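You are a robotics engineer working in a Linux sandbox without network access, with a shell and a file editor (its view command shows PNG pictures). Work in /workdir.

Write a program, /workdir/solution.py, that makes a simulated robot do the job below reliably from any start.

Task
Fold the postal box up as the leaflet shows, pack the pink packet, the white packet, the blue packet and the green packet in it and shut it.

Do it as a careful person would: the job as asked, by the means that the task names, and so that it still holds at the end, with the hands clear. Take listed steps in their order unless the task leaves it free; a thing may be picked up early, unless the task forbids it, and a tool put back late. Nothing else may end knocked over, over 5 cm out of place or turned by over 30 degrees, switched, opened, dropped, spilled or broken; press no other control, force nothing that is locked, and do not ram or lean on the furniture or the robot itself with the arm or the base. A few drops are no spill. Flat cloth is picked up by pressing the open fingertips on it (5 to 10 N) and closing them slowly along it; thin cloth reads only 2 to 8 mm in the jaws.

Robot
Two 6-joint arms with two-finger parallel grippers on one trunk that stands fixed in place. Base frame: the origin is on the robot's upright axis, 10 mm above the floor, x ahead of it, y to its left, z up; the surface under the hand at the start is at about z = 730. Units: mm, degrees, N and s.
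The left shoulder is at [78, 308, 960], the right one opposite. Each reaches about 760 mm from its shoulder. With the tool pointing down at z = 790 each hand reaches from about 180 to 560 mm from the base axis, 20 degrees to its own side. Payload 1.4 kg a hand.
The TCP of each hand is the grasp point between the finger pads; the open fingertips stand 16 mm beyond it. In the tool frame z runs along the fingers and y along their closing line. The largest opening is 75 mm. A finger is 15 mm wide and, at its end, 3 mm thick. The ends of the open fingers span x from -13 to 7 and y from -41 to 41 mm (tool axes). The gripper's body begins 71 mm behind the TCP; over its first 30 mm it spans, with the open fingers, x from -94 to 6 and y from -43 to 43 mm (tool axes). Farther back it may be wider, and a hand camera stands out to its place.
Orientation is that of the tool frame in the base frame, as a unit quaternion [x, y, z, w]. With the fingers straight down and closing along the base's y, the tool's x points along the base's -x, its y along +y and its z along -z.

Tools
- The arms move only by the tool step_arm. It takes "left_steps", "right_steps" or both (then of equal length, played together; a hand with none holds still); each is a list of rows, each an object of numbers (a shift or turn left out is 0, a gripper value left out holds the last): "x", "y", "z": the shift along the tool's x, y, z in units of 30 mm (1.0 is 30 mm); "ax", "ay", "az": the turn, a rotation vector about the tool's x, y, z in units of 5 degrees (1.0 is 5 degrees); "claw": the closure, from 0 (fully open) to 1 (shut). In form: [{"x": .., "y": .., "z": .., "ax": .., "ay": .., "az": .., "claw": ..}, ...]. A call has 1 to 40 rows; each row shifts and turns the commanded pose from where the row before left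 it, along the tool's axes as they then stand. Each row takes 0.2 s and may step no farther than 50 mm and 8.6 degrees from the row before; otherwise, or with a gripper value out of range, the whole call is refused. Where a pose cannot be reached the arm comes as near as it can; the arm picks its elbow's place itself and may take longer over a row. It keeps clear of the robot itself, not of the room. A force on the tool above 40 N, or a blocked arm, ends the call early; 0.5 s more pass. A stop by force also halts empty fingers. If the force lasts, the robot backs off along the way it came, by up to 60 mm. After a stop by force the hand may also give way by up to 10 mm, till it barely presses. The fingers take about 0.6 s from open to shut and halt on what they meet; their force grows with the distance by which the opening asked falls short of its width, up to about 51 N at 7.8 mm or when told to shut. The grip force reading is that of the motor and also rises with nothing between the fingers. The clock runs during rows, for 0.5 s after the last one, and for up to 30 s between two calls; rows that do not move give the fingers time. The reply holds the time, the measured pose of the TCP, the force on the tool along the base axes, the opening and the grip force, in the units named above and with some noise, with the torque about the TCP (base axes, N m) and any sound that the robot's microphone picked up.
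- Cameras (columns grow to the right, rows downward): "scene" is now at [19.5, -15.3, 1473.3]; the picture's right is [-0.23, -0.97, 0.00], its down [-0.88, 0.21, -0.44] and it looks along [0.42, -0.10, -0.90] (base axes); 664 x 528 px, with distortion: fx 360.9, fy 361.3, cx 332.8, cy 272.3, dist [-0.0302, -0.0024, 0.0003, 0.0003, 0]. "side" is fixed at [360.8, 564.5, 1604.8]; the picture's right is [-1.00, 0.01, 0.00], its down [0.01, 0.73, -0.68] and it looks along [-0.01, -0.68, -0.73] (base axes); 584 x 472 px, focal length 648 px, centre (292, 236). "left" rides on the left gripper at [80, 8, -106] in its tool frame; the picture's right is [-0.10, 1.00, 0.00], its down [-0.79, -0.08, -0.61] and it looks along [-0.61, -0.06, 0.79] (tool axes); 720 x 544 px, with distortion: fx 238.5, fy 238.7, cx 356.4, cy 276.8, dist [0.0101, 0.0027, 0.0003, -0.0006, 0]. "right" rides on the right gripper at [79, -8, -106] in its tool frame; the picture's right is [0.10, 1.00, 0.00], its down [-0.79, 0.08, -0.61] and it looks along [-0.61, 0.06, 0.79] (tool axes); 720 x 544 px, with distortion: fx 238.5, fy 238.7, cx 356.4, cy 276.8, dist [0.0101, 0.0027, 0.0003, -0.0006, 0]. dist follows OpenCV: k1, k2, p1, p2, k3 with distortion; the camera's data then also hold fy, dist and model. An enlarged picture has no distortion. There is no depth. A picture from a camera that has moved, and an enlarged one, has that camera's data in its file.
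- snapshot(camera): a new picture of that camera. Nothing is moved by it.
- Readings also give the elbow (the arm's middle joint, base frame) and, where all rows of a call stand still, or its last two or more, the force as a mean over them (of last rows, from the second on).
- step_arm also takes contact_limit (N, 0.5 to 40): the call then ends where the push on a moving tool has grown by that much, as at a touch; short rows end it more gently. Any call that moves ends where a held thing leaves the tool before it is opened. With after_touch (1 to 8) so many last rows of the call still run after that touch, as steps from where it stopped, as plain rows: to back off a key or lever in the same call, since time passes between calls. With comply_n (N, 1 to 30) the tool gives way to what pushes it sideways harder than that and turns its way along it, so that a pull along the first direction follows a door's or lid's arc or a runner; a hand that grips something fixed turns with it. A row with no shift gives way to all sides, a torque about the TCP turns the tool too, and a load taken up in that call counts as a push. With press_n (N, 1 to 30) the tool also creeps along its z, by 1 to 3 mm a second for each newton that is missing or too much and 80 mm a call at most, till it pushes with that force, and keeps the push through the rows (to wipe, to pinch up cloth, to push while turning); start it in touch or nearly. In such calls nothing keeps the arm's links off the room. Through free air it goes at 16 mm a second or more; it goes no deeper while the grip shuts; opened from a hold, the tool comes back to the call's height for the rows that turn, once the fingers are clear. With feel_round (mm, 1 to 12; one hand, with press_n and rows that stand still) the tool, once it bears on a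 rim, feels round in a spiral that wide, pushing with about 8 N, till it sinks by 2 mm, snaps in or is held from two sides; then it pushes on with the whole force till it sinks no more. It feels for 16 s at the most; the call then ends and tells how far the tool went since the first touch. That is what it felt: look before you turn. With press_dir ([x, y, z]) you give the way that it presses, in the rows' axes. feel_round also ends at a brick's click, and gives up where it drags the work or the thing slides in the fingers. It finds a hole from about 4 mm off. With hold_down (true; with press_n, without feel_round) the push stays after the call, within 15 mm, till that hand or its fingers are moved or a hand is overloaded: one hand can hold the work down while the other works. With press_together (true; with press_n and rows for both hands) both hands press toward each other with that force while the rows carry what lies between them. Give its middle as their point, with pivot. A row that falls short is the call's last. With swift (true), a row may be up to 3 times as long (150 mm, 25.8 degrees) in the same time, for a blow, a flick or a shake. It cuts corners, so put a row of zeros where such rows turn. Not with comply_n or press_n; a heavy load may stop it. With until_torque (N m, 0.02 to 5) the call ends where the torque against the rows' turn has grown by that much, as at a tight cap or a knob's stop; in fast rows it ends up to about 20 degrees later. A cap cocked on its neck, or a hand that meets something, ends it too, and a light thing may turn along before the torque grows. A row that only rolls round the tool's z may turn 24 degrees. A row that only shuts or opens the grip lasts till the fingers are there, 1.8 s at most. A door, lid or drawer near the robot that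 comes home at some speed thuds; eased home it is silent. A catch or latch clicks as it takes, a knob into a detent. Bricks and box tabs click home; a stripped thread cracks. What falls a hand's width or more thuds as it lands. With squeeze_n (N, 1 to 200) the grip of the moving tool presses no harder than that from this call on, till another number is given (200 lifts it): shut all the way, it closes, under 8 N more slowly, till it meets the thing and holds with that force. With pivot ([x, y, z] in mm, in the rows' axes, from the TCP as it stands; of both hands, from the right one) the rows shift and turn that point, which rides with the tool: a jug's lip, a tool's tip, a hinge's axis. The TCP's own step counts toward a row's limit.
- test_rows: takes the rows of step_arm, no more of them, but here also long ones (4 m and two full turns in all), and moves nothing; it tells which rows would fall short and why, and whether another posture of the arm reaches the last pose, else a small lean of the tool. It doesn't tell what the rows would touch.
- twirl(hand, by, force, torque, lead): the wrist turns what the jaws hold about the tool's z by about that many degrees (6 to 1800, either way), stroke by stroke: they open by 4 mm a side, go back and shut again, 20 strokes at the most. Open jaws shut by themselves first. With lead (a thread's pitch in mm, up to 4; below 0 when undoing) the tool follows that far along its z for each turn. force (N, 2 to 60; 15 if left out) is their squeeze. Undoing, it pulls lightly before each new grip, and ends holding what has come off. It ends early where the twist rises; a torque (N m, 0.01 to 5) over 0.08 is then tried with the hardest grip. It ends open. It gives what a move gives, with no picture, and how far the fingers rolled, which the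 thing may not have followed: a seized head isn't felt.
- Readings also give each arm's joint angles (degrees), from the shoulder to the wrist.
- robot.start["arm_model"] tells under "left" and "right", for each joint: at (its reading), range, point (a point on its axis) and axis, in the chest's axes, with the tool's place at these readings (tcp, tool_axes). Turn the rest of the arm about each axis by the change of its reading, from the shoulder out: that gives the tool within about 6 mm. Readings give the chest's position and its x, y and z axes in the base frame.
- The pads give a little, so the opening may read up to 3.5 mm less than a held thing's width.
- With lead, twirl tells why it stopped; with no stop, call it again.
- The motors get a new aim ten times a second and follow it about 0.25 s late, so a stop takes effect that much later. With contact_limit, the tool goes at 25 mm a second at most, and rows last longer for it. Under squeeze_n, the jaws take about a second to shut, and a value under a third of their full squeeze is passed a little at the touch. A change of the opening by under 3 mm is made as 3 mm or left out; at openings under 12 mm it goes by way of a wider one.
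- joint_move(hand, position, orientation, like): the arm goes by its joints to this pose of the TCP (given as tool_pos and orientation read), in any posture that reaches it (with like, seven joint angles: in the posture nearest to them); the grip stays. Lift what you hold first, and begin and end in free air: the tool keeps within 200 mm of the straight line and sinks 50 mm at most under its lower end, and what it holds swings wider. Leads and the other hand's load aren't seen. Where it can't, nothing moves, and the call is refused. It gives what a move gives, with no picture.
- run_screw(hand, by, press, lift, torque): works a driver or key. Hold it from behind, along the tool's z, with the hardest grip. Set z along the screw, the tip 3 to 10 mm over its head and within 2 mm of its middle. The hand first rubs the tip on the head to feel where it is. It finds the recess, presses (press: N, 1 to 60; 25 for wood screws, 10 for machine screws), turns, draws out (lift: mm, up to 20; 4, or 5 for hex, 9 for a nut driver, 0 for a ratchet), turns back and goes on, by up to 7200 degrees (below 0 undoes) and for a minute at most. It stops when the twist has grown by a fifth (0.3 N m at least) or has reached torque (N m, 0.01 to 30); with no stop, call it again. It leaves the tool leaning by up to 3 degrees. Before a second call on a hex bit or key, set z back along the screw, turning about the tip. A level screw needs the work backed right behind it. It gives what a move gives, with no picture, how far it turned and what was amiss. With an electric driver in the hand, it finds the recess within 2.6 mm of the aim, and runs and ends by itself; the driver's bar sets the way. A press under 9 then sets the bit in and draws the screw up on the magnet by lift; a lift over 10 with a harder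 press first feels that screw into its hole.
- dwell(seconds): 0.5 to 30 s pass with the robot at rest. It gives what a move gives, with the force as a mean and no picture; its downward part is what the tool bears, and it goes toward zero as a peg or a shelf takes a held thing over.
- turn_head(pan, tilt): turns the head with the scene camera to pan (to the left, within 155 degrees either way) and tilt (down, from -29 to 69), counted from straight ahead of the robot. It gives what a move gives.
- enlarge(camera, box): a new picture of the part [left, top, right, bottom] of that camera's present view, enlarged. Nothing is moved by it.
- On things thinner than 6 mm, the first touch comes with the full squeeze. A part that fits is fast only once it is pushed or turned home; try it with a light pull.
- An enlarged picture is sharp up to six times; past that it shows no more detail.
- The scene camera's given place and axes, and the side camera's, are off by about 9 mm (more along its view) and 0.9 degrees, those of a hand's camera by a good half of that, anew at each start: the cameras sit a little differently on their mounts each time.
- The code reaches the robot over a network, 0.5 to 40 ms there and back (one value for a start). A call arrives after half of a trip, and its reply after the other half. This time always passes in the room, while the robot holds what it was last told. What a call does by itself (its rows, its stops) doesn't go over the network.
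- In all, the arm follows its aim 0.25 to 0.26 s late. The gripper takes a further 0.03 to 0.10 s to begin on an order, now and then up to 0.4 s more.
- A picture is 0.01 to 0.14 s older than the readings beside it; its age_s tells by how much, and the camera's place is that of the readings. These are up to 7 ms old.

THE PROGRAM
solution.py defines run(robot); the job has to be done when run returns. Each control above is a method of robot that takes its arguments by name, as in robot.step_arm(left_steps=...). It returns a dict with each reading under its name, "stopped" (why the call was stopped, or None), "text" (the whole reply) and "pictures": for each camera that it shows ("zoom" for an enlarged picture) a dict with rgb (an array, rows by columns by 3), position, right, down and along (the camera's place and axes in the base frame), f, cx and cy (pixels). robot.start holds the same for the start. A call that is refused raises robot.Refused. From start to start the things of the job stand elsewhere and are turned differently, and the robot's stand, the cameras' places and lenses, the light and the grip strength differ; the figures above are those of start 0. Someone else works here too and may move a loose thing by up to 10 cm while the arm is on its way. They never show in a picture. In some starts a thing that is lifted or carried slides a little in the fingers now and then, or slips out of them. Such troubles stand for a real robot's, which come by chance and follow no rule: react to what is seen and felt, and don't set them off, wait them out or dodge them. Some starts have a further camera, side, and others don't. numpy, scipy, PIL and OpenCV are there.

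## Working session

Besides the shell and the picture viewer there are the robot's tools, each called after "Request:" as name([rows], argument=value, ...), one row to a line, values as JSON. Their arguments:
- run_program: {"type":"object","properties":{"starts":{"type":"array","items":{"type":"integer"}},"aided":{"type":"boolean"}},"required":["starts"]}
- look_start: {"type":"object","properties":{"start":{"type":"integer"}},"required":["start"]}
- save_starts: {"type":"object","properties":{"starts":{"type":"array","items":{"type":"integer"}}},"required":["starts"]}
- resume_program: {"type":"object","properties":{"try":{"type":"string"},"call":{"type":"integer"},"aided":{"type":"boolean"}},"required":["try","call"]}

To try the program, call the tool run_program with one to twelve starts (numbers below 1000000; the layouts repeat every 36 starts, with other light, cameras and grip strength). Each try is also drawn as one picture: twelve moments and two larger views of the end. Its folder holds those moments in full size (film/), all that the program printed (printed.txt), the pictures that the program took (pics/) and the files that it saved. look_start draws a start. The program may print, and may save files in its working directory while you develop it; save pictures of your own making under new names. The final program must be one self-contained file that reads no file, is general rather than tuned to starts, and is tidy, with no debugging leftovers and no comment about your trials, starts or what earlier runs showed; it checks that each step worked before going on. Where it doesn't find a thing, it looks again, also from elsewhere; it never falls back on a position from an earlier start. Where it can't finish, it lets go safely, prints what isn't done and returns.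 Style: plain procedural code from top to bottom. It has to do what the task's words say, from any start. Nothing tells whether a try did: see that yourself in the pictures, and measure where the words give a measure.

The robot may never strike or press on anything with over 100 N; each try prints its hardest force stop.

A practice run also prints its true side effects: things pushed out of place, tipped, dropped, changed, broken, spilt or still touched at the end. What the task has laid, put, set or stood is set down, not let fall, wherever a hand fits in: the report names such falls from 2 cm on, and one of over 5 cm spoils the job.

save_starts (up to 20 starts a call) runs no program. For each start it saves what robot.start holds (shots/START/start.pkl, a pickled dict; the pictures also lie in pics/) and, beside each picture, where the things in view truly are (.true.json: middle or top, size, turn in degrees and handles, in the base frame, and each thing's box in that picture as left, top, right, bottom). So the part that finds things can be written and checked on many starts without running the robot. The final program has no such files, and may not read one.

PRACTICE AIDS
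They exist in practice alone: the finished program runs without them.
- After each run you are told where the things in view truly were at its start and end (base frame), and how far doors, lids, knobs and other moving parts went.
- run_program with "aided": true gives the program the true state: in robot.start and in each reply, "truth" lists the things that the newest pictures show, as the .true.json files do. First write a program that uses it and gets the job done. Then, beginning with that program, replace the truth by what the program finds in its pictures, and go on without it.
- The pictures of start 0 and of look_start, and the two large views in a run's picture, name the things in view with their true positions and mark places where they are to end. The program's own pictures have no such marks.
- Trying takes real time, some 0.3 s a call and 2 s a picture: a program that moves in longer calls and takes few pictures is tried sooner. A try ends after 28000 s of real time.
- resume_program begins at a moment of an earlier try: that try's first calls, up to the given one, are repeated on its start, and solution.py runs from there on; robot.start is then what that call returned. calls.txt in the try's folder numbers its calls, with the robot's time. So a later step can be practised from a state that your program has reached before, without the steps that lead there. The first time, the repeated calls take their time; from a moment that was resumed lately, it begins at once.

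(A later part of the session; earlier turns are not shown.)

```bash
cd /workdir && cat src/h_fold.py
```

```text
# ---------------------------------------------------------------- folding

def pointing(heading, lean=0.0):
    """Fingers down, camera toward heading, leaning by lean within the fingers' own plane (positive:
    the camera rises). The lower corner of the fingertips lies at the origin."""
    return turn(2, heading) @ turn(1, -lean) @ turn(0, 180) @ shift(np.interp(lean, (-4, 4), (-6, 4)), 0, 0)


def floor_holds(places, press, folds=None, height=CARD):
    """Ways to hold the box down with the shut fingertips on flat card. The push itself closes the last gap, so as not to drag it."""
    holds = []
    for hand, (x, y), heading, lean, roll in product(SIDE, places, range(0, 360, 30), (-40, -20, 0, 20), (-35, -18, 0, 18, 35)):
        tip = shift(x, y, height + 6) @ turn(2, heading) @ turn(0, roll) @ pointing(0, lean)
        holds.append(make_move(hand, [shift(0, 0, 59) @ tip, shift(0, 0, 8) @ tip, tip, tip], 0,
                               ("table", "floor", "back", "lid"), np.hypot(lean + 10, roll) * press / 60,
                               [(0, 0, 0)] * 3 + [(0, 0, -press - 2)], folds=folds))
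    return holds


def stop_holds(end, folds):
    """Ways to set the shut fingertips against the front (end = 1) or back (-1) wall, from outside."""
    holds = []
    for hand, y, lie in product(SIDE, (0, -25, 25), LIES):
        if end * lie[0, 2] < -0.4:
            edges = carry(lie, FINGER_EDGES)
            off = -(end * edges[edges[:, 2] < 14, 0]).min()
            tip = shift(end * (93.1 + off), y, 36) @ lie
            holds.append(make_move(hand, [shift(45 * end, 0, 45) @ tip, shift(12 * end, 0, 0) @ tip, tip, tip], 0, LID,
                                   off + abs(y) / 4, [(0, 0, 0)] * 3 + [(-0.4 * end, 0, 0)], folds=folds, lead=0.0))
    return holds


def take_hold(hold):
    if hold:
        begin_move(hold)
        for i, step in ((1, 12), (2, 2.5), (3, 4)):
            if not go_through(hold, i, i, step):
                break


def leave_hold(hold):
    if hold:
        slide(hold["hand"], tip_pose(hold["hand"]))
        slide(hold["hand"], S["box"] @ hold["tips"][0], 10)


def wall_grips(name, angle, places=(0, -45, 45), leans=(-35, -20, -5, 10), out=22):
    """Fingertip pose and cost of each way to hold a panel from above at that angle."""
    return [(crease_frame(name, {name: angle}) @ shift(along, out, 3.4 * (name == "front")) @ turn(0, -90)
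             @ pointing(heading, lean), abs(lean + 5) / 4 + abs(along) / 15)
            for along, heading, lean in product(places, (0, 180), leans)]


def tow_moves(names, way):
    """Take a standing wall, which brings it upright, and lead the box through the poses of way (counted from where it is)."""
    boxes = np.array([EYE, EYE, *way, way[-1]])
    lifts = shift(np.outer([55, *[0] * (len(boxes) - 2), 55], (0, 0, 1)))
    return [make_move(hand, lifts @ boxes @ grip, np.interp(S["folds"][name], (58, 85), (75, 36)), FRONT + tuple(names), cost,
                      boxes=boxes, name=name)
            for hand in SIDE for name in names for grip, cost in wall_grips(name, 91)]


def tow(move):
    hand, last = move["hand"], len(move["tips"]) - 1
    park(OTHER[hand])
    begin_move(move)
    if go_through(move, 1, 1, 8):
        set_jaws(hand, 0, squeeze_n=25)
        go_through(move, 2, last - 1, 5, jaws=0)
    set_jaws(hand, 36, squeeze_n=200)
    slide(hand, shift(0, 0, 55) @ tip_pose(hand))
    shift_box(S["box"] @ move["boxes"][-1])
    S["folds"][move["name"]] = min(S["folds"][move["name"]] + 12, max(S["folds"][move["name"]], 80))


def panel_length(name):
    """How far a panel stands out from its crease, without tabs."""
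    return carry(inv(CREASES[name]), np.insert(PANELS[name][3], 2, 0, 1))[:, 1].max() - 2.9 * (name == "inner")


def span_moves(name, inside, rows, press):
    """Moves in which one fingertip bears on the flat card, inside mm from a crease, and the other finger works
    the panel from outside. A row: roll of the hand about that fingertip, opening, and the panel's angle."""
    rolls, widths, angles = np.array([rows[0]] * 3 + rows + [rows[-1]], float).T
    crease = crease_frame(name, {name: 0})
    aside = max(inside + panel_length(name) * np.cos(np.radians(angles[0])) - 63, 0)
    lifts = shift([(0, aside, 60), (0, aside, 10), *[(0, 0, 0)] * len(rows), (0, aside, 5), (0, aside, 55)])
    spans = lifts @ turn(0, rolls) @ shift(np.outer(widths / 2, (0, 1, 0)))
    forces = [(0, 0, 0)] * 3 + [(0, 0, -press)] * (len(rows) - 1) + [(0, 0, 0)] * 2
    moves = []
    for hand, along, heading, lean in product(SIDE, (0, -25, 25), (0, 180), (-30, -18, -8, -1, 16, 30)):
        bearing, lie = crease @ shift(along, -inside, CARD / 2), pointing(heading, lean)
        moves.append(make_move(hand, bearing @ spans @ lie, widths, ("table", PANELS[name][0], name, "front"),
                               abs(lean) / 4 + abs(along) / 15, forces, finger=0.8 * np.cos(np.radians(heading)),
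                               folds={name: angles}, bearing=bearing, lie=lie, rolls=rolls))
    return moves


def lift_moves(name, dip=-2.0, roll=44):
    """Close the jaws on the edge of a panel that lies low, the outer finger dipping to it, and roll the hand inward."""
    start, length = S["folds"][name], panel_length(name)
    across = length * np.cos(np.radians(start))
    inside = 61 - across if start > 10 else 4 if name == "inner" else 12
    span = inside + across
    rows = [(dip, 75, start), (dip, span, start), (roll / 2, span - 5, start + 0.8 * roll), (roll, across, start + 12 + roll),
            (0, span + 8, start + 20)]
    return span_moves(name, inside, rows, 26 if start < 12 else 20)


def nip_moves(name, end, most_roll=36):
    """Nip a standing panel down toward the card that it hangs on."""
    start, length = S["folds"][name], panel_length(name)
    inside, out = min(length + 9, 72 - length * np.cos(np.radians(start))), 0.62 * length
    angles = np.linspace(start, min(end, np.interp(inside - length, (-12, 0, 6), (120, 150, 180))), 10)
    edge, tip = ((r - 1.5j) * np.exp(1j * np.radians(angles)) + inside - 1.5j for r in (length, out))
    rolls = np.radians(np.clip(np.degrees(np.angle(tip)), -2, np.clip(0.8 * (angles - 55), -2, most_roll)))
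    widths = np.maximum((tip * np.exp(-1j * rolls)).real, (edge * np.exp(-1j * rolls)).real)
    rows = list(zip(np.degrees(rolls), widths, angles))
    rest = max(start, 0.6 * (angles[-1] - 13))
    return span_moves(name, inside, [(rows[0][0], 75, start)] + rows + [(0.7 * most_roll, 40, rest + 30), (15, 72, rest)], 17)


def land(move):
    """Set the fingertips down on their place and press. Where they come down amiss, do it again."""
    hand, goal = move["hand"], S["box"] @ move["tips"][2]
    begin_move(move)
    move.update(offset=np.zeros(3), stage=(move["rolls"][0], 75, 0, 0.8))
    for _ in range(4):
        slide(hand, shift(move["offset"]) @ S["box"] @ move["tips"][1], 12)
        slide(hand, shift(move["offset"] + [(0, 0, 7), (0, 0, -4)]) @ goal, 2.5)
        miss = (tip_pose(hand) - goal)[:3, 3] * (1, 1, 0)
        log("land", S["box"][:3, :3].T @ (tip_pose(hand) - goal)[:3, 3])
        if norm(miss) < 4:
            break
        move["offset"] -= 0.7 * miss
    forces = np.outer((0.1, 0.25, 0.45, 0.7, 1), S["box"][:3, :3] @ move["forces"][3])
    return follow(hand, [tip_joints(hand, shift(move["offset"]) @ goal)] * 5, forces,
                  (0, move.get("finger", 0) * move["widths"][3] / 2, 0))


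def span_to(move, stages, rows=3, **options):
    """Roll the hand about its bearing fingertip, and shift it to suit the opening.
    A stage: roll, opening, inward push, and how far the load lies toward that fingertip (1) or the other (-1)."""
    hand, bearing = move["hand"], shift(move["offset"]) @ S["box"] @ move["bearing"]
    stages = np.vstack([move["stage"], stages])
    move["stage"] = stages[-1]
    roll, width, inward, share = np.vstack([np.linspace(a, b, rows + 1)[1:] for a, b in zip(stages, stages[1:])]).T
    halves = np.outer(width, (0, 0.5, 0))
    path = tip_joints(hand, bearing @ turn(0, roll) @ shift(halves) @ move["lie"])
    press = np.minimum(-move["forces"][3][2], np.interp(roll, (10, 35), (26, 20)))
    forces = -np.outer(press, (0, 0, 1)) - np.outer(inward, bearing[:3, 1])
    ok = np.isfinite(path).all() and follow(hand, path, forces, halves * np.c_[share] * np.sign(move["finger"]), **options)
    spantrace(move, roll[-1], width[-1])
    return ok


def leave_span(move):
    """Let the panel spring back while the fingertip still bears on the card, then rise."""
    hand = move["hand"]
    span_to(move, (move["rolls"][-1], move["widths"][-1], 0, 1), 8, jaws=(S["width"][hand], move["widths"][-1]), squeeze_n=200)
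    follow(hand, np.linspace(aimed_joints(hand), S["q"][hand], 4)[1:])
    slide(hand, S["box"] @ move["tips"][-2:], 8)


def lift(move):
    """Only a light grip keeps the edge on the fingertip. The jaws are not told to shut,
    or the inner finger would slide on across the crease."""
    hand, dip, span, across = move["hand"], move["rolls"][0], move["widths"][4], move["widths"][6]
    log("lift", hand, move["score"])
    park(*SIDE)
    if land(move):
        span_to(move, (dip, span, 1, 0.75), 5, jaws=(75, span - 5), squeeze_n=6 if move["seat"] else 14)
        if move["seat"]:
            span_to(move, (-3, S["width"][hand], 1, -0.8), jaws=across)
        span_to(move, (dip, S["width"][hand], 2.5, 0.7), jaws=across, squeeze_n=14)
        for roll in (1, 6, *np.linspace(15, move["rolls"].max(), 4)):
            stage = roll, S["width"][hand], 2.5, min(1 + roll / 60, 1.2)
            if S["width"][hand] < across - 7 or not span_to(move, stage, 4, jaws=across - min(roll / 2.5, 9)):
                break
    leave_span(move)


def nip(move):
    hand = move["hand"]
    log("nip", hand, move["score"])
    park(*SIDE)
    if land(move):
        for roll, width in zip(move["rolls"][4:-3], move["widths"][4:-3]):
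            if not span_to(move, (roll, width, 3, np.interp(width, (25, 40), (0, 0.8))), jaws=(S["width"][hand], width - 1), squeeze_n=20):
                break
        if move["linger"]:
            take_readings(S["robot"].dwell(seconds=move["linger"]))
    leave_span(move)


def list_finger_edges():
    """Points along the four long edges of the shut fingers."""
    depth = np.r_[0:30:1.5, 30:71:4]
    half = np.interp(depth, (0, 28, 70), (2, 6, 24))
    back = np.interp(depth, (0, 48, 60, 68), (-5, -48, -65, -92))
    return np.vstack([np.c_[x + 0 * depth, y, -depth] for x in (7, back) for y in (half, -half)])


FINGER_EDGES = list_finger_edges()
LIES = np.array([turn(2, toward) @ turn(1, tilt) @ turn(2, spin - toward) @ turn(0, 180)
                 for tilt, every in ((0, 360), (18, 60), (35, 30), (50, 30), (65, 30))
                 for toward in range(0, 360, every) for spin in range(0, 360, 30)])


def crease_moment(name, degrees):
    """Rough moment (N mm) with which a crease resists being bent on to that angle."""
    length = np.ptp(carry(inv(CREASES[name]), np.c_[PANELS[name][3], np.zeros(len(PANELS[name][3]))])[:, 0])
    rest = S["folds"][name]
    return 1.14 * length * np.clip((degrees - rest) / (19 + 0.52 * rest), 0, 1)


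def push_moves(name, folds, pushes, spots, shares=(0,), touch=(), strict=0.0):
    """Push on a panel's outer face with the shut fingertips while the folds go through the given angles.
    A spot is counted along and out from the crease; the hand turns by a share of what the panel turns.
    Strict is the cost of each mm along the crease by which the fingers meet the panel off the first spot."""
    frames = crease_frame(name, folds)
    count = len(frames)
    corners = carry(inv(CREASES[name]), np.c_[PANELS[name][3], np.zeros(len(PANELS[name][3]))])
    low, high = corners.min(0), corners.max(0)
    forces = np.vstack([np.zeros((2, 3)), np.reshape(pushes, (-1, 1)) * frames[:, :3, 2], np.zeros((2, 3))])
    padded = {key: np.r_[angles[0], angles[0], angles, angles[-1], angles[-1]] for key, angles in folds.items()}
    moves = []
    for share, spot in product(shares, spots):
        spins = [motion(np.r_[0, 0, 0, share * unmotion(frame @ inv(frames[count // 2]))[3:]]) for frame in frames]
        lies = np.array(spins) @ LIES[:, None]
        lies = lies[lies[:, :, 2, 2].max(1) < 0]
        x, y, z = np.moveaxis(np.swapaxes(frames[:, :3, :3], 1, 2) @ lies[..., :3, :3] @ FINGER_EDGES.T, -2, 0)
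        along, out = (np.reshape(value, (-1, 1)) for value in spot)
        z *= (x + along > low[0]) & (x + along < high[0]) & (y + out > low[1]) & (y + out < high[1])
        off = np.maximum(z.max(-1), 0)
        astray = np.where(z > off[..., None] - 1, np.abs(x + along - np.reshape(spots[0][0], (-1, 1))), 99).min(-1)
        tips = shift((frames @ shift(0, 0, -CARD / 2))[:, :3, 3] + along * frames[:, :3, 0] + out * frames[:, :3, 1] - off[..., None] * frames[:, :3, 2]) @ lies
        backward = unit(-frames[0, :3, 2] * (1, 1, frames[0, 2, 2] < 0) - 0.5 * tips[:, 0, :3, 2] * (1, 1, 0))
        before = shift((12 + 14 * max(frames[0, 2, 2], 0)) * backward) @ tips[:, 0]
        after = shift(-15 * frames[-1, :3, 2]) @ tips[:, -1] @ shift(0, 0, -10)
        tips = np.concatenate([np.stack([shift(0, 0, 25) @ before @ shift(0, 0, -25), before], 1), tips,
                               np.stack([after, shift(0, 0, 30) @ after @ shift(0, 0, -25)], 1)], 1)
        sunk = np.maximum(1.5 - (tips[..., 2, :3] @ FINGER_EDGES.T).min(-1) - tips[..., 2, 3], 0)
        tips[..., 2, 3] += sunk
        across = norm(np.cross(tips[..., :3, 2], forces), axis=-1).max(1)
        costs = 1.5 * off.max(1) + 2 * across + 3 * sunk.max(1) + np.abs(spot[0] - spots[0][0]).max() / 15 + (strict * astray).max(1)
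        moves += [make_move(hand, tip, 0, ("table", name, *touch), cost, forces, folds=padded)
                  for tip, cost, worst in zip(tips, costs, off.max(1)) if worst < 18 for hand in SIDE]
    return moves


def ear_moves(name, end):
    """The ear's side gives way to the push, inward at first and a little outward later. The push had better
    begin low down, or the leaning side may wedge the ear's corner on the card beneath."""
    side, angles = PANELS[name][0], np.linspace(S["folds"][name], end, 10)
    leans = np.interp(angles, (45, 100, 150), (10, 0, -3)) * np.clip((angles - angles[0]) / 20, 0, 1)
    outs, up = np.interp(angles, (45, 130), (45, 37)), np.sign(crease_frame(name)[2, 0])
    spots = [(up * np.interp(angles, (45, 100), heights), outs) for heights in ((-10, -2), (-2, -2), (6, 6))]
    return push_moves(name, {name: angles, side: S["folds"][side] + leans}, crease_moment(name, angles) / outs, spots, (0, 0.5),
                      strict=0.6 * (np.abs(angles - 23) < 15))


def bear_through(move, first, last, jaws=None, sinking=None):
    """Play poses one at a time, adding to the aims what the joints were held back by.
    With sinking, the hand keeps whatever height its push has brought it to, and stops once it is that low.
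< truncated lines 266-286 >
...p_joints(hand, goal)], S["box"][:3, :3] @ move["forces"][i], lead=move.get("lead", 0.0),
                      lowest=-3 if sinking else -np.inf, jaws=jaws[i]):
            return bool(sinking and tip_pose(hand)[2, 3] < sinking)
        if sinking:
            goal[2, 3] = tip_pose(hand)[2, 3]
        move["lead"] = np.clip(move.get("lead", 0.0) + 0.8 * (tip_joints(hand, goal) - S["q"][hand]), -MOST_LEAD, MOST_LEAD)
        trace(move, i)
        misses.append(norm((tip_pose(hand) - goal)[:3, 3]))
        if min(misses[-2:]) > move.get("slack", 13) and not sinking:
            return False
    return not sinking


def push(move):
    log("push", move["hand"], move["score"])
    take_hold(move["hold"])
    begin_move(move)
    last = len(move["tips"]) - 3
    done = go_through(move, 1, 1, 10) and bear_through(move, 2, last)
    go_through(move, last + 1, last + 2, 6)
    leave_hold(move["hold"])
    return done


FRONT = ("table", "front", "top", "inner", "left front ear", "right front ear")


def on_inner_wall(front, top, inner, out):
    return carry(crease_frame("inner", {"front": front, "top": top, "inner": inner}), (0, out, -CARD / 2))[[0, 2]]


def raise_moves():
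    """Get under the inner wall's edge and push until the front wall stands against the ears."""
    front, top, inner = (S["folds"][name] for name in ("front", "top", "inner"))
    folds = {"front": np.r_[front, np.linspace(front + 7, 95, 9)], "top": top + np.r_[0, 5, [10] * 8], "inner": inner + np.r_[0, 8, [16] * 8]}
    outs = np.interp(sum(folds.values()), (15, 45, 90), (44, 36, 28))
    return push_moves("inner", folds, np.r_[0, 2, [3.2] * 8], [(0, outs), (-20, outs), (20, outs)], (0, 0.2), FRONT)


def crease_moves(depth):
    """Grip the inner wall and the strip on top as one, and bend the front wall away under them.
    The crease between strip and front wall would otherwise stay straight, and the tabs hang too high."""
    front, slant = S["folds"]["front"], sum(S["folds"][name] for name in ("front", "top", "inner"))
    fronts, slants = np.r_[front, np.linspace(front, 5, 6), 62, 62], np.r_[slant, np.linspace(slant, 128, 6), 124, 124]
    folds = {"front": fronts, "top": slants - fronts, "inner": 0 * fronts}
    carried = crease_frame("top", folds) @ inv(crease_frame("top", {"top": slant - front}))
    forces = ((0, 0, -4) - 6 * crease_frame("front", folds)[:, :3, 2]) * np.c_[[0, 0, 0.8, 1, 0.8, 0.6, 0.6, 0, 0]]
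    backs = shift(np.outer([-65, *[0] * 7, -65], (0, 0, 1)))
    return [make_move(hand, carried @ grip @ backs, 44, FRONT, cost, forces, folds=folds, squeeze=34, slack=35)
            for hand, (grip, cost) in product(SIDE, wall_grips("top", slant - front, (0, -20, 20), (-25, -12, 0, 12), depth))]


def front_moves(rows):
    """Moves with a finger on either side of the front wall, which end in the poses for seating its tabs and leaving.
    A row: x and z of the inner fingertip, outward tilt of the hand, opening, push along x and z, and the three folds."""
    ending = [(*place, 0, 0, 90, 90, 90) for place in ((80, 8, 0, 15), (86, 13.5, -17, 15), (51, 20, 0, 75), (51, 115, 0, 75))]
    x, z, tilt, width, fx, fz, front, top, inner = np.array(rows + ending, float).T
    spans = shift(np.c_[x, 0 * x, z]) @ turn(1, tilt) @ shift(np.outer(width, (0.5, 0, 0)))
    return [make_move(hand, shift(0, along, 0) @ spans @ pointing(heading, lean), width, FRONT + ("floor",), abs(lean) / 3 + abs(along) / 8,
                      np.c_[fx, 0 * x, fz], folds={"front": front, "top": top, "inner": inner})
            for hand, along, heading, lean in product(SIDE, (0, -22, 22, -45, 45), (90, -90), (-25, -12, 0, 12))]


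def roll_moves():
    """The outer finger stands the front wall up, and the inner one rolls the inner wall over the ears and down behind them.
    Ears that were dragged into the box hold it up; then it is drawn outward to free them, and pressed again.
    The hardest pushes come with narrower jaws, so that the wall's edge cannot wedge on a finger that has dropped past it."""
    now = np.array([S["folds"][name] for name in ("front", "top", "inner")])
    over = [(80, 47, 20, 45, 3, 0), (82, 50, 21, 38, 2, 0), (83, 56, 25, 26, 0, 3)]
    pressed = [(84, 62, 34, 15, -2, 8), (86, 62, 42, 12, -2, 11), (88, 60, 48, 11, 1, 12), (90, 58, 52, 10, 4, 14), (91, 58, 54, 9, 7, 14)]
    rocked = [(80, 78, 33, 9, -8, 12), (74, 82, 30, 9, -8, 11), (72, 82, 30, 10, -5, 9), (72, 80, 28, 12, 0, 4), (78, 80, 32, 13, 2, 7),
              (84, 80, 36, 12, 3, 9), (88, 80, 42, 11, 4, 12), (91, 75, 46, 10, 6, 14), (91, 70, 52, 9, 10, 14)]
    closed = [(90, 86, 66, 0, 1, 3), (90, 86, 78, 0, 1, 1), (90, 86, 86, 0, 1, 0)]
    rows = []
    for front, top, inner, tilt, inward, down in over + pressed + rocked + closed:
        x, z = on_inner_wall(front, top, inner, 37 if down < 12 else 31)
        tip = (x - 91.6 + 1j * (z - 1.5)) * np.exp(-1j * np.radians(front)) + 1.5j
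        slope = np.radians(front + tilt)
        width = tip.imag / np.sin(slope) if front + tilt > 90 else ((48 - tip) * np.exp(1j * slope)).real
        rows.append((x, z, tilt, width, -inward, -down, front, top, inner))
    start, end = on_inner_wall(*now, 36) + (12, 0), np.array(rows[0][:2])
    before = [(*start + (end - start) * (share, np.sin(share * np.pi / 2)) + (up / 2, up), *rows[0][2:4], -3 * share, 0,
               now[0] + share * (80 - now[0]), *now[1:]) for share, up in ((0, 40), (0, 0), (0.35, 0), (0.7, 0))]
    return front_moves(before + rows)


def rail_holds(places, pitches):
    """Ways to press on the doubled wall's top, with the shut fingertips across it."""
    tips = [(shift(86.5 + pitch / 10, y, 52) @ turn(0, roll) @ turn(1, pitch) @ pointing(heading), abs(y) / 20 + np.hypot(roll, pitch) / 4)
            for y, heading, roll, pitch in product(places, (0, 180, 40, 140, -40, -140), (0, -14, 14, -27, 27), pitches)]
    return [make_move(hand, shift(np.outer((50, 8, 0, 0), (0, 0, 1))) @ tip, 0, FRONT, cost, [(0, 0, 0)] * 3 + [(0, 0, -21)], folds=LOCKED)
            for hand, (tip, cost) in product(SIDE, tips)]


def with_rail(moves, holds, rails):
    """The best of the moves that also leave the other hand room on the wall's top."""
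    spaced = choose(moves, rails)
    move = spaced and choose([spaced], holds)
    return move and {**move, "rail": spaced["hold"], "score": min(move["score"], spaced["score"] + 15)}


def seat_tabs(move, hold):
    """With the jaws round the doubled wall, an inward tilt of the hand levers the tabs over their slots.
    The hand then bears down and eases the tilt off, until it slides and takes the inner wall along."""
    hand, (upright, tilted) = move["hand"], S["box"] @ move["tips"][-4:-2]
    go_through(hold, 3, 3)
    set_jaws(hand, 20)
    slide(hand, upright, 4, jaws=15)
    rep("start",hand)
    slide(hand, tilted, 3)
    rep("tilted",hand)
    follow(hand, [S["want"][hand]] * 8, np.outer(np.linspace(0.12, 1, 8), (0, 0, -20)))
    rep("pressed",hand)
    slide(hand, between(tilted, upright, 99, 1)[11], 1, (0, 0, -20))
    log("seat", S["width"][hand], here(hand)[2], S["robot"].folds.get("top"))
    slide(hand, tip_pose(hand))


def roll_front(move):
    """The hand leaves wide open, or the inner wall could wedge on its finger."""
    hand, hold, last = move["hand"], move["hold"], len(move["tips"]) - 5
    log("roll", hand, move["score"])
    take_hold(hold)
    begin_move(move)
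    down = go_through(move, 1, 1, 10)
    if down and last > 1:
        S["clicks"] = 0
        if down := bear_through(move, 2, 6) and bear_through(move, 7, last - 3, sinking=31):
            bear_through({**move, "lead": 0.0}, last - 2, last)
    for tries in range(4):
        if down and S["clicks"] < 2:
            if tries == 1 and "rail" in move:
                S["folds"].update(front=90, top=90, inner=90)
                leave_hold(hold)
                take_hold(hold := move["rail"])
                log("rail", here(hold["hand"]), S["robot"].folds.get("top"))
            seat_tabs(move, hold)
    slide(hand, tip_pose(hand))
    go_through(hold, 3, 3)
    set_jaws(hand, 75)
    slide(hand, S["box"] @ move["tips"][-1 - down:], 8)
    leave_hold(hold)


def hoist_moves(end):
    """Grip the standing flap and swing the lid with the back wall off the table, keeping both taut."""
    back, lid, flap = (S["folds"][name] for name in ("back", "lid", "flap"))
    backs = np.r_[back, np.linspace(back, end, 6), [0.35 * end] * 2]
    lids = np.maximum(lid, (0, 0, 5, 8, 10, 10, 10, 0, 0))
    moves = []
    for share in (0.6, 0.4, 0.25):
        flaps = np.r_[(flap - (1 - share) * (backs - back + lids - lid))[:-2], [flap + 4] * 2]
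        folds = {"back": backs, "lid": lids, "flap": flaps}
        carried = crease_frame("flap", folds) @ inv(crease_frame("flap"))
        pulls = turn(1, backs + lids)[:, :3, :3] @ (-3.5, 0, 1.8) * np.c_[[0, 0, 0.6, 1, 1, 1, 1, 0, 0]]
        for hand, (grip, cost) in product(SIDE, wall_grips("flap", flap, (0, -30, 30), (-20, -5, 10, 25), 20)):
            tips = carried @ grip
            tips[[0, -1]] = tips[[0, -1]] @ shift(0, 0, -45)
            moves.append(make_move(hand, tips, 36, ("flap",), cost + 40 * (0.6 - share), pulls, folds=folds, squeeze=20))
    return moves


def twist_moves(name, end):
    """Grip an ear from above and turn it in about its crease."""
    side, start = PANELS[name][0], S["folds"][name]
    folds = {name: np.r_[start, np.linspace(start, end, 6), [max(start, springs_back_to(end))] * 2],
             side: np.maximum(S["folds"][side], (0, 0, 83, 85, 85, 85, 85, 85, 85))}
    up = np.sign(crease_frame(name)[2, 0])
    frames = crease_frame(name, folds) @ turn(1, 90 * up) @ turn(2, 90)
    backs = shift(np.outer([-45, *[0] * 7, -45], (0, 0, 1)))
    return [make_move(hand, frames @ shift(out, 0, 3) @ pointing(heading, lean) @ backs, 30, (name, side), abs(lean) / 4 + 3 * (heading == 0),
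                      folds=folds, squeeze=25)
            for hand, (heading, lean, out) in product(SIDE, ((180, 0, 42), (180, -15, 37), (180, -30, 40), (180, 15, 46),
                                                             (0, 0, 45), (0, -15, 49), (0, -30, 47)))]


def lead_panel(move):
    """Grip a panel, lead it through the move's poses, and ease it back before letting go."""
    hand = move["hand"]
    log("lead", hand, move["score"])
    park(*SIDE)
    take_hold(move["hold"])
    begin_move(move)
    if led := go_through(move, 1, 1, 6) and bear_through(move, 1, 1):
        set_jaws(hand, 0, squeeze_n=move["squeeze"])
        led = bear_through(move, 2, 6, jaws=0) and norm((tip_pose(hand) - S["box"] @ move["tips"][6])[:3, 3]) < 22
        go_through(move, 7, 7, 8, jaws=0)
    set_jaws(hand, move["widths"][-1])
    go_through(move, 8, 8, 8)
    leave_hold(move["hold"])
    return led


LID = ("table", "lid", "flap", "back", "front", "top", "inner")


def back_moves():
    """Push the lid from behind until the back wall stands upright."""
    back, lid = S["folds"]["back"], S["folds"]["lid"]
    folds = {"back": np.r_[np.linspace(back, 90, 8), 90], "lid": np.r_[lid, [8] * 7, 15]}
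    return push_moves("lid", folds, np.r_[0, [1.5] * 8], [(0, 155), (-40, 155), (40, 155)], (0, 0.3), ("flap",))


def swing_moves():
    """Push the lid up from behind and on until it hangs over the box. A lid that is creased already is pushed
    low down, or it would bend on and set its wings against the back ears."""
    back, lid = S["folds"]["back"], S["folds"]["lid"]
    folds = {"back": np.r_[np.linspace(back, 90, 7), [90] * 7],
             "lid": np.maximum(lid + np.r_[0:7, [6] * 7], np.r_[0, [12] * 6, np.linspace(20, 62, 7)])}
    outs = np.interp(folds["back"] + folds["lid"], (75, 125), (155, 90)) if lid < 25 else np.interp(range(14), (5, 13), (22, 70))
    return push_moves("lid", folds, np.r_[0, np.minimum(240 / outs[1:], 3)], [(0, outs), (-25, outs), (25, outs)], (0, 0.2), ("flap", "back"))


def tuck_moves():
    """One fingertip holds the lid down while the jaws close on the flap and bend it in behind the front wall. Opening them frees it.
    A step: the lid's angle, the other fingertip's place along and under the lid, the opening, and the push on the lid."""
    steps = [(50, 205, 24, 75, 0), (61, 205, 24, 75, 0), (67, 205, 28, 75, 1.6), (63, 191, 31, 69, 1.6), (61, 181, 31, 63, 1.2),
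             (60, 173, 31, 58, 0.8), (61, 166, 31, 58, 0.8), (68, 166, 31, 58, 1), (75, 167, 28, 58, 1.4), (80.5, 168, 23, 58, 1.8),
             (82, 187, 18, 75, 2.7), (84, 194, 8, 75, 4), (86, 202, -3, 75, 4), (88.5, 210, -6, 75, 4), (89, 210, -6, 75, 4),
             (89, 210, -6, 75, 0), (60, 210, -6, 75, 0)]
    lid, along, under, width, down = np.array(steps).T
    flap = np.maximum(np.degrees(np.arctan2(under, along - 174.4)), S["folds"]["flap"])
    frames = crease_frame("lid", {"back": 90, "lid": lid})
    slope = np.arcsin((under + CARD / 2) / width)
    middles = (frames @ np.c_[0 * lid, along - width / 2 * np.cos(slope), under - width / 2 * np.sin(slope), 1 + 0 * lid][..., None])[:, :3, 0]
    spans = shift(middles) @ turn(1, np.degrees(slope) - 90 + np.r_[68, 68, lid[2:-1], 90])
    forces = frames[:, :3, 2] * down[:, None] - frames[:, :3, 1] * (crease_moment("flap", flap) / 36 * (lid < 81))[:, None]
    return [make_move(hand, shift(0, side, 0) @ spans @ pointing(heading, lean), width, LID, abs(lean) / 3 + abs(side) / 5, forces,
                      folds={"back": 90 + 0 * lid, "lid": np.r_[62, 62, lid[2:-1], 90], "flap": flap})
            for hand, side, heading, lean in product(SIDE, (0, -25, 25), (90, -90), (-25, -12, 0, 12, 25))]


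def of_hand(hand, moves):
    return [move for move in moves if move["hand"] == hand]


def plan_shutting(swings, tucks):
    """The swing for one hand, and with it the tuck for the other, each with the spare hand as a backstop."""
    folds, plans = dict(S["folds"]), []
    for hand in SIDE:
        S["folds"].update(back=90, lid=62)
        tuck = choose(of_hand(OTHER[hand], tucks[0]), tucks[1])
        S["folds"].update(folds)
        swing = tuck and choose(of_hand(hand, swings[0]), swings[1], tuck["balls"][:3])
        if swing:
            plans.append({**swing, "tuck": tuck, "score": min(swing["score"], tuck["score"])})
    return best_found(plans)


def shut(swing):
    tuck, stop = swing["tuck"], swing["tuck"]["hold"]
    log("shut", swing["hand"], swing["score"])
    take_hold(swing["hold"])
    begin_move(swing)
    swung = go_through(swing, 1, 1, 10) and bear_through(swing, 2, 15)
    leave_hold(swing["hold"])
    if swung:
        S["folds"].update(back=90, lid=62)
        begin_move(tuck)
        bear_through({**tuck, "hold": None}, 1, 2)
    go_through(swing, 16, 17, 8)
    if swung:
        take_hold(stop)
        if bear_through(tuck, 3, 9):
            slide(stop["hand"], tip_pose(stop["hand"]))
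            bear_through({**tuck, "hold": None, "lead": 0.0}, 10, 14)
        go_through(tuck, 15, 16, 5)
        S["folds"].update(lid=90, flap=88)
        leave_hold(stop)
```

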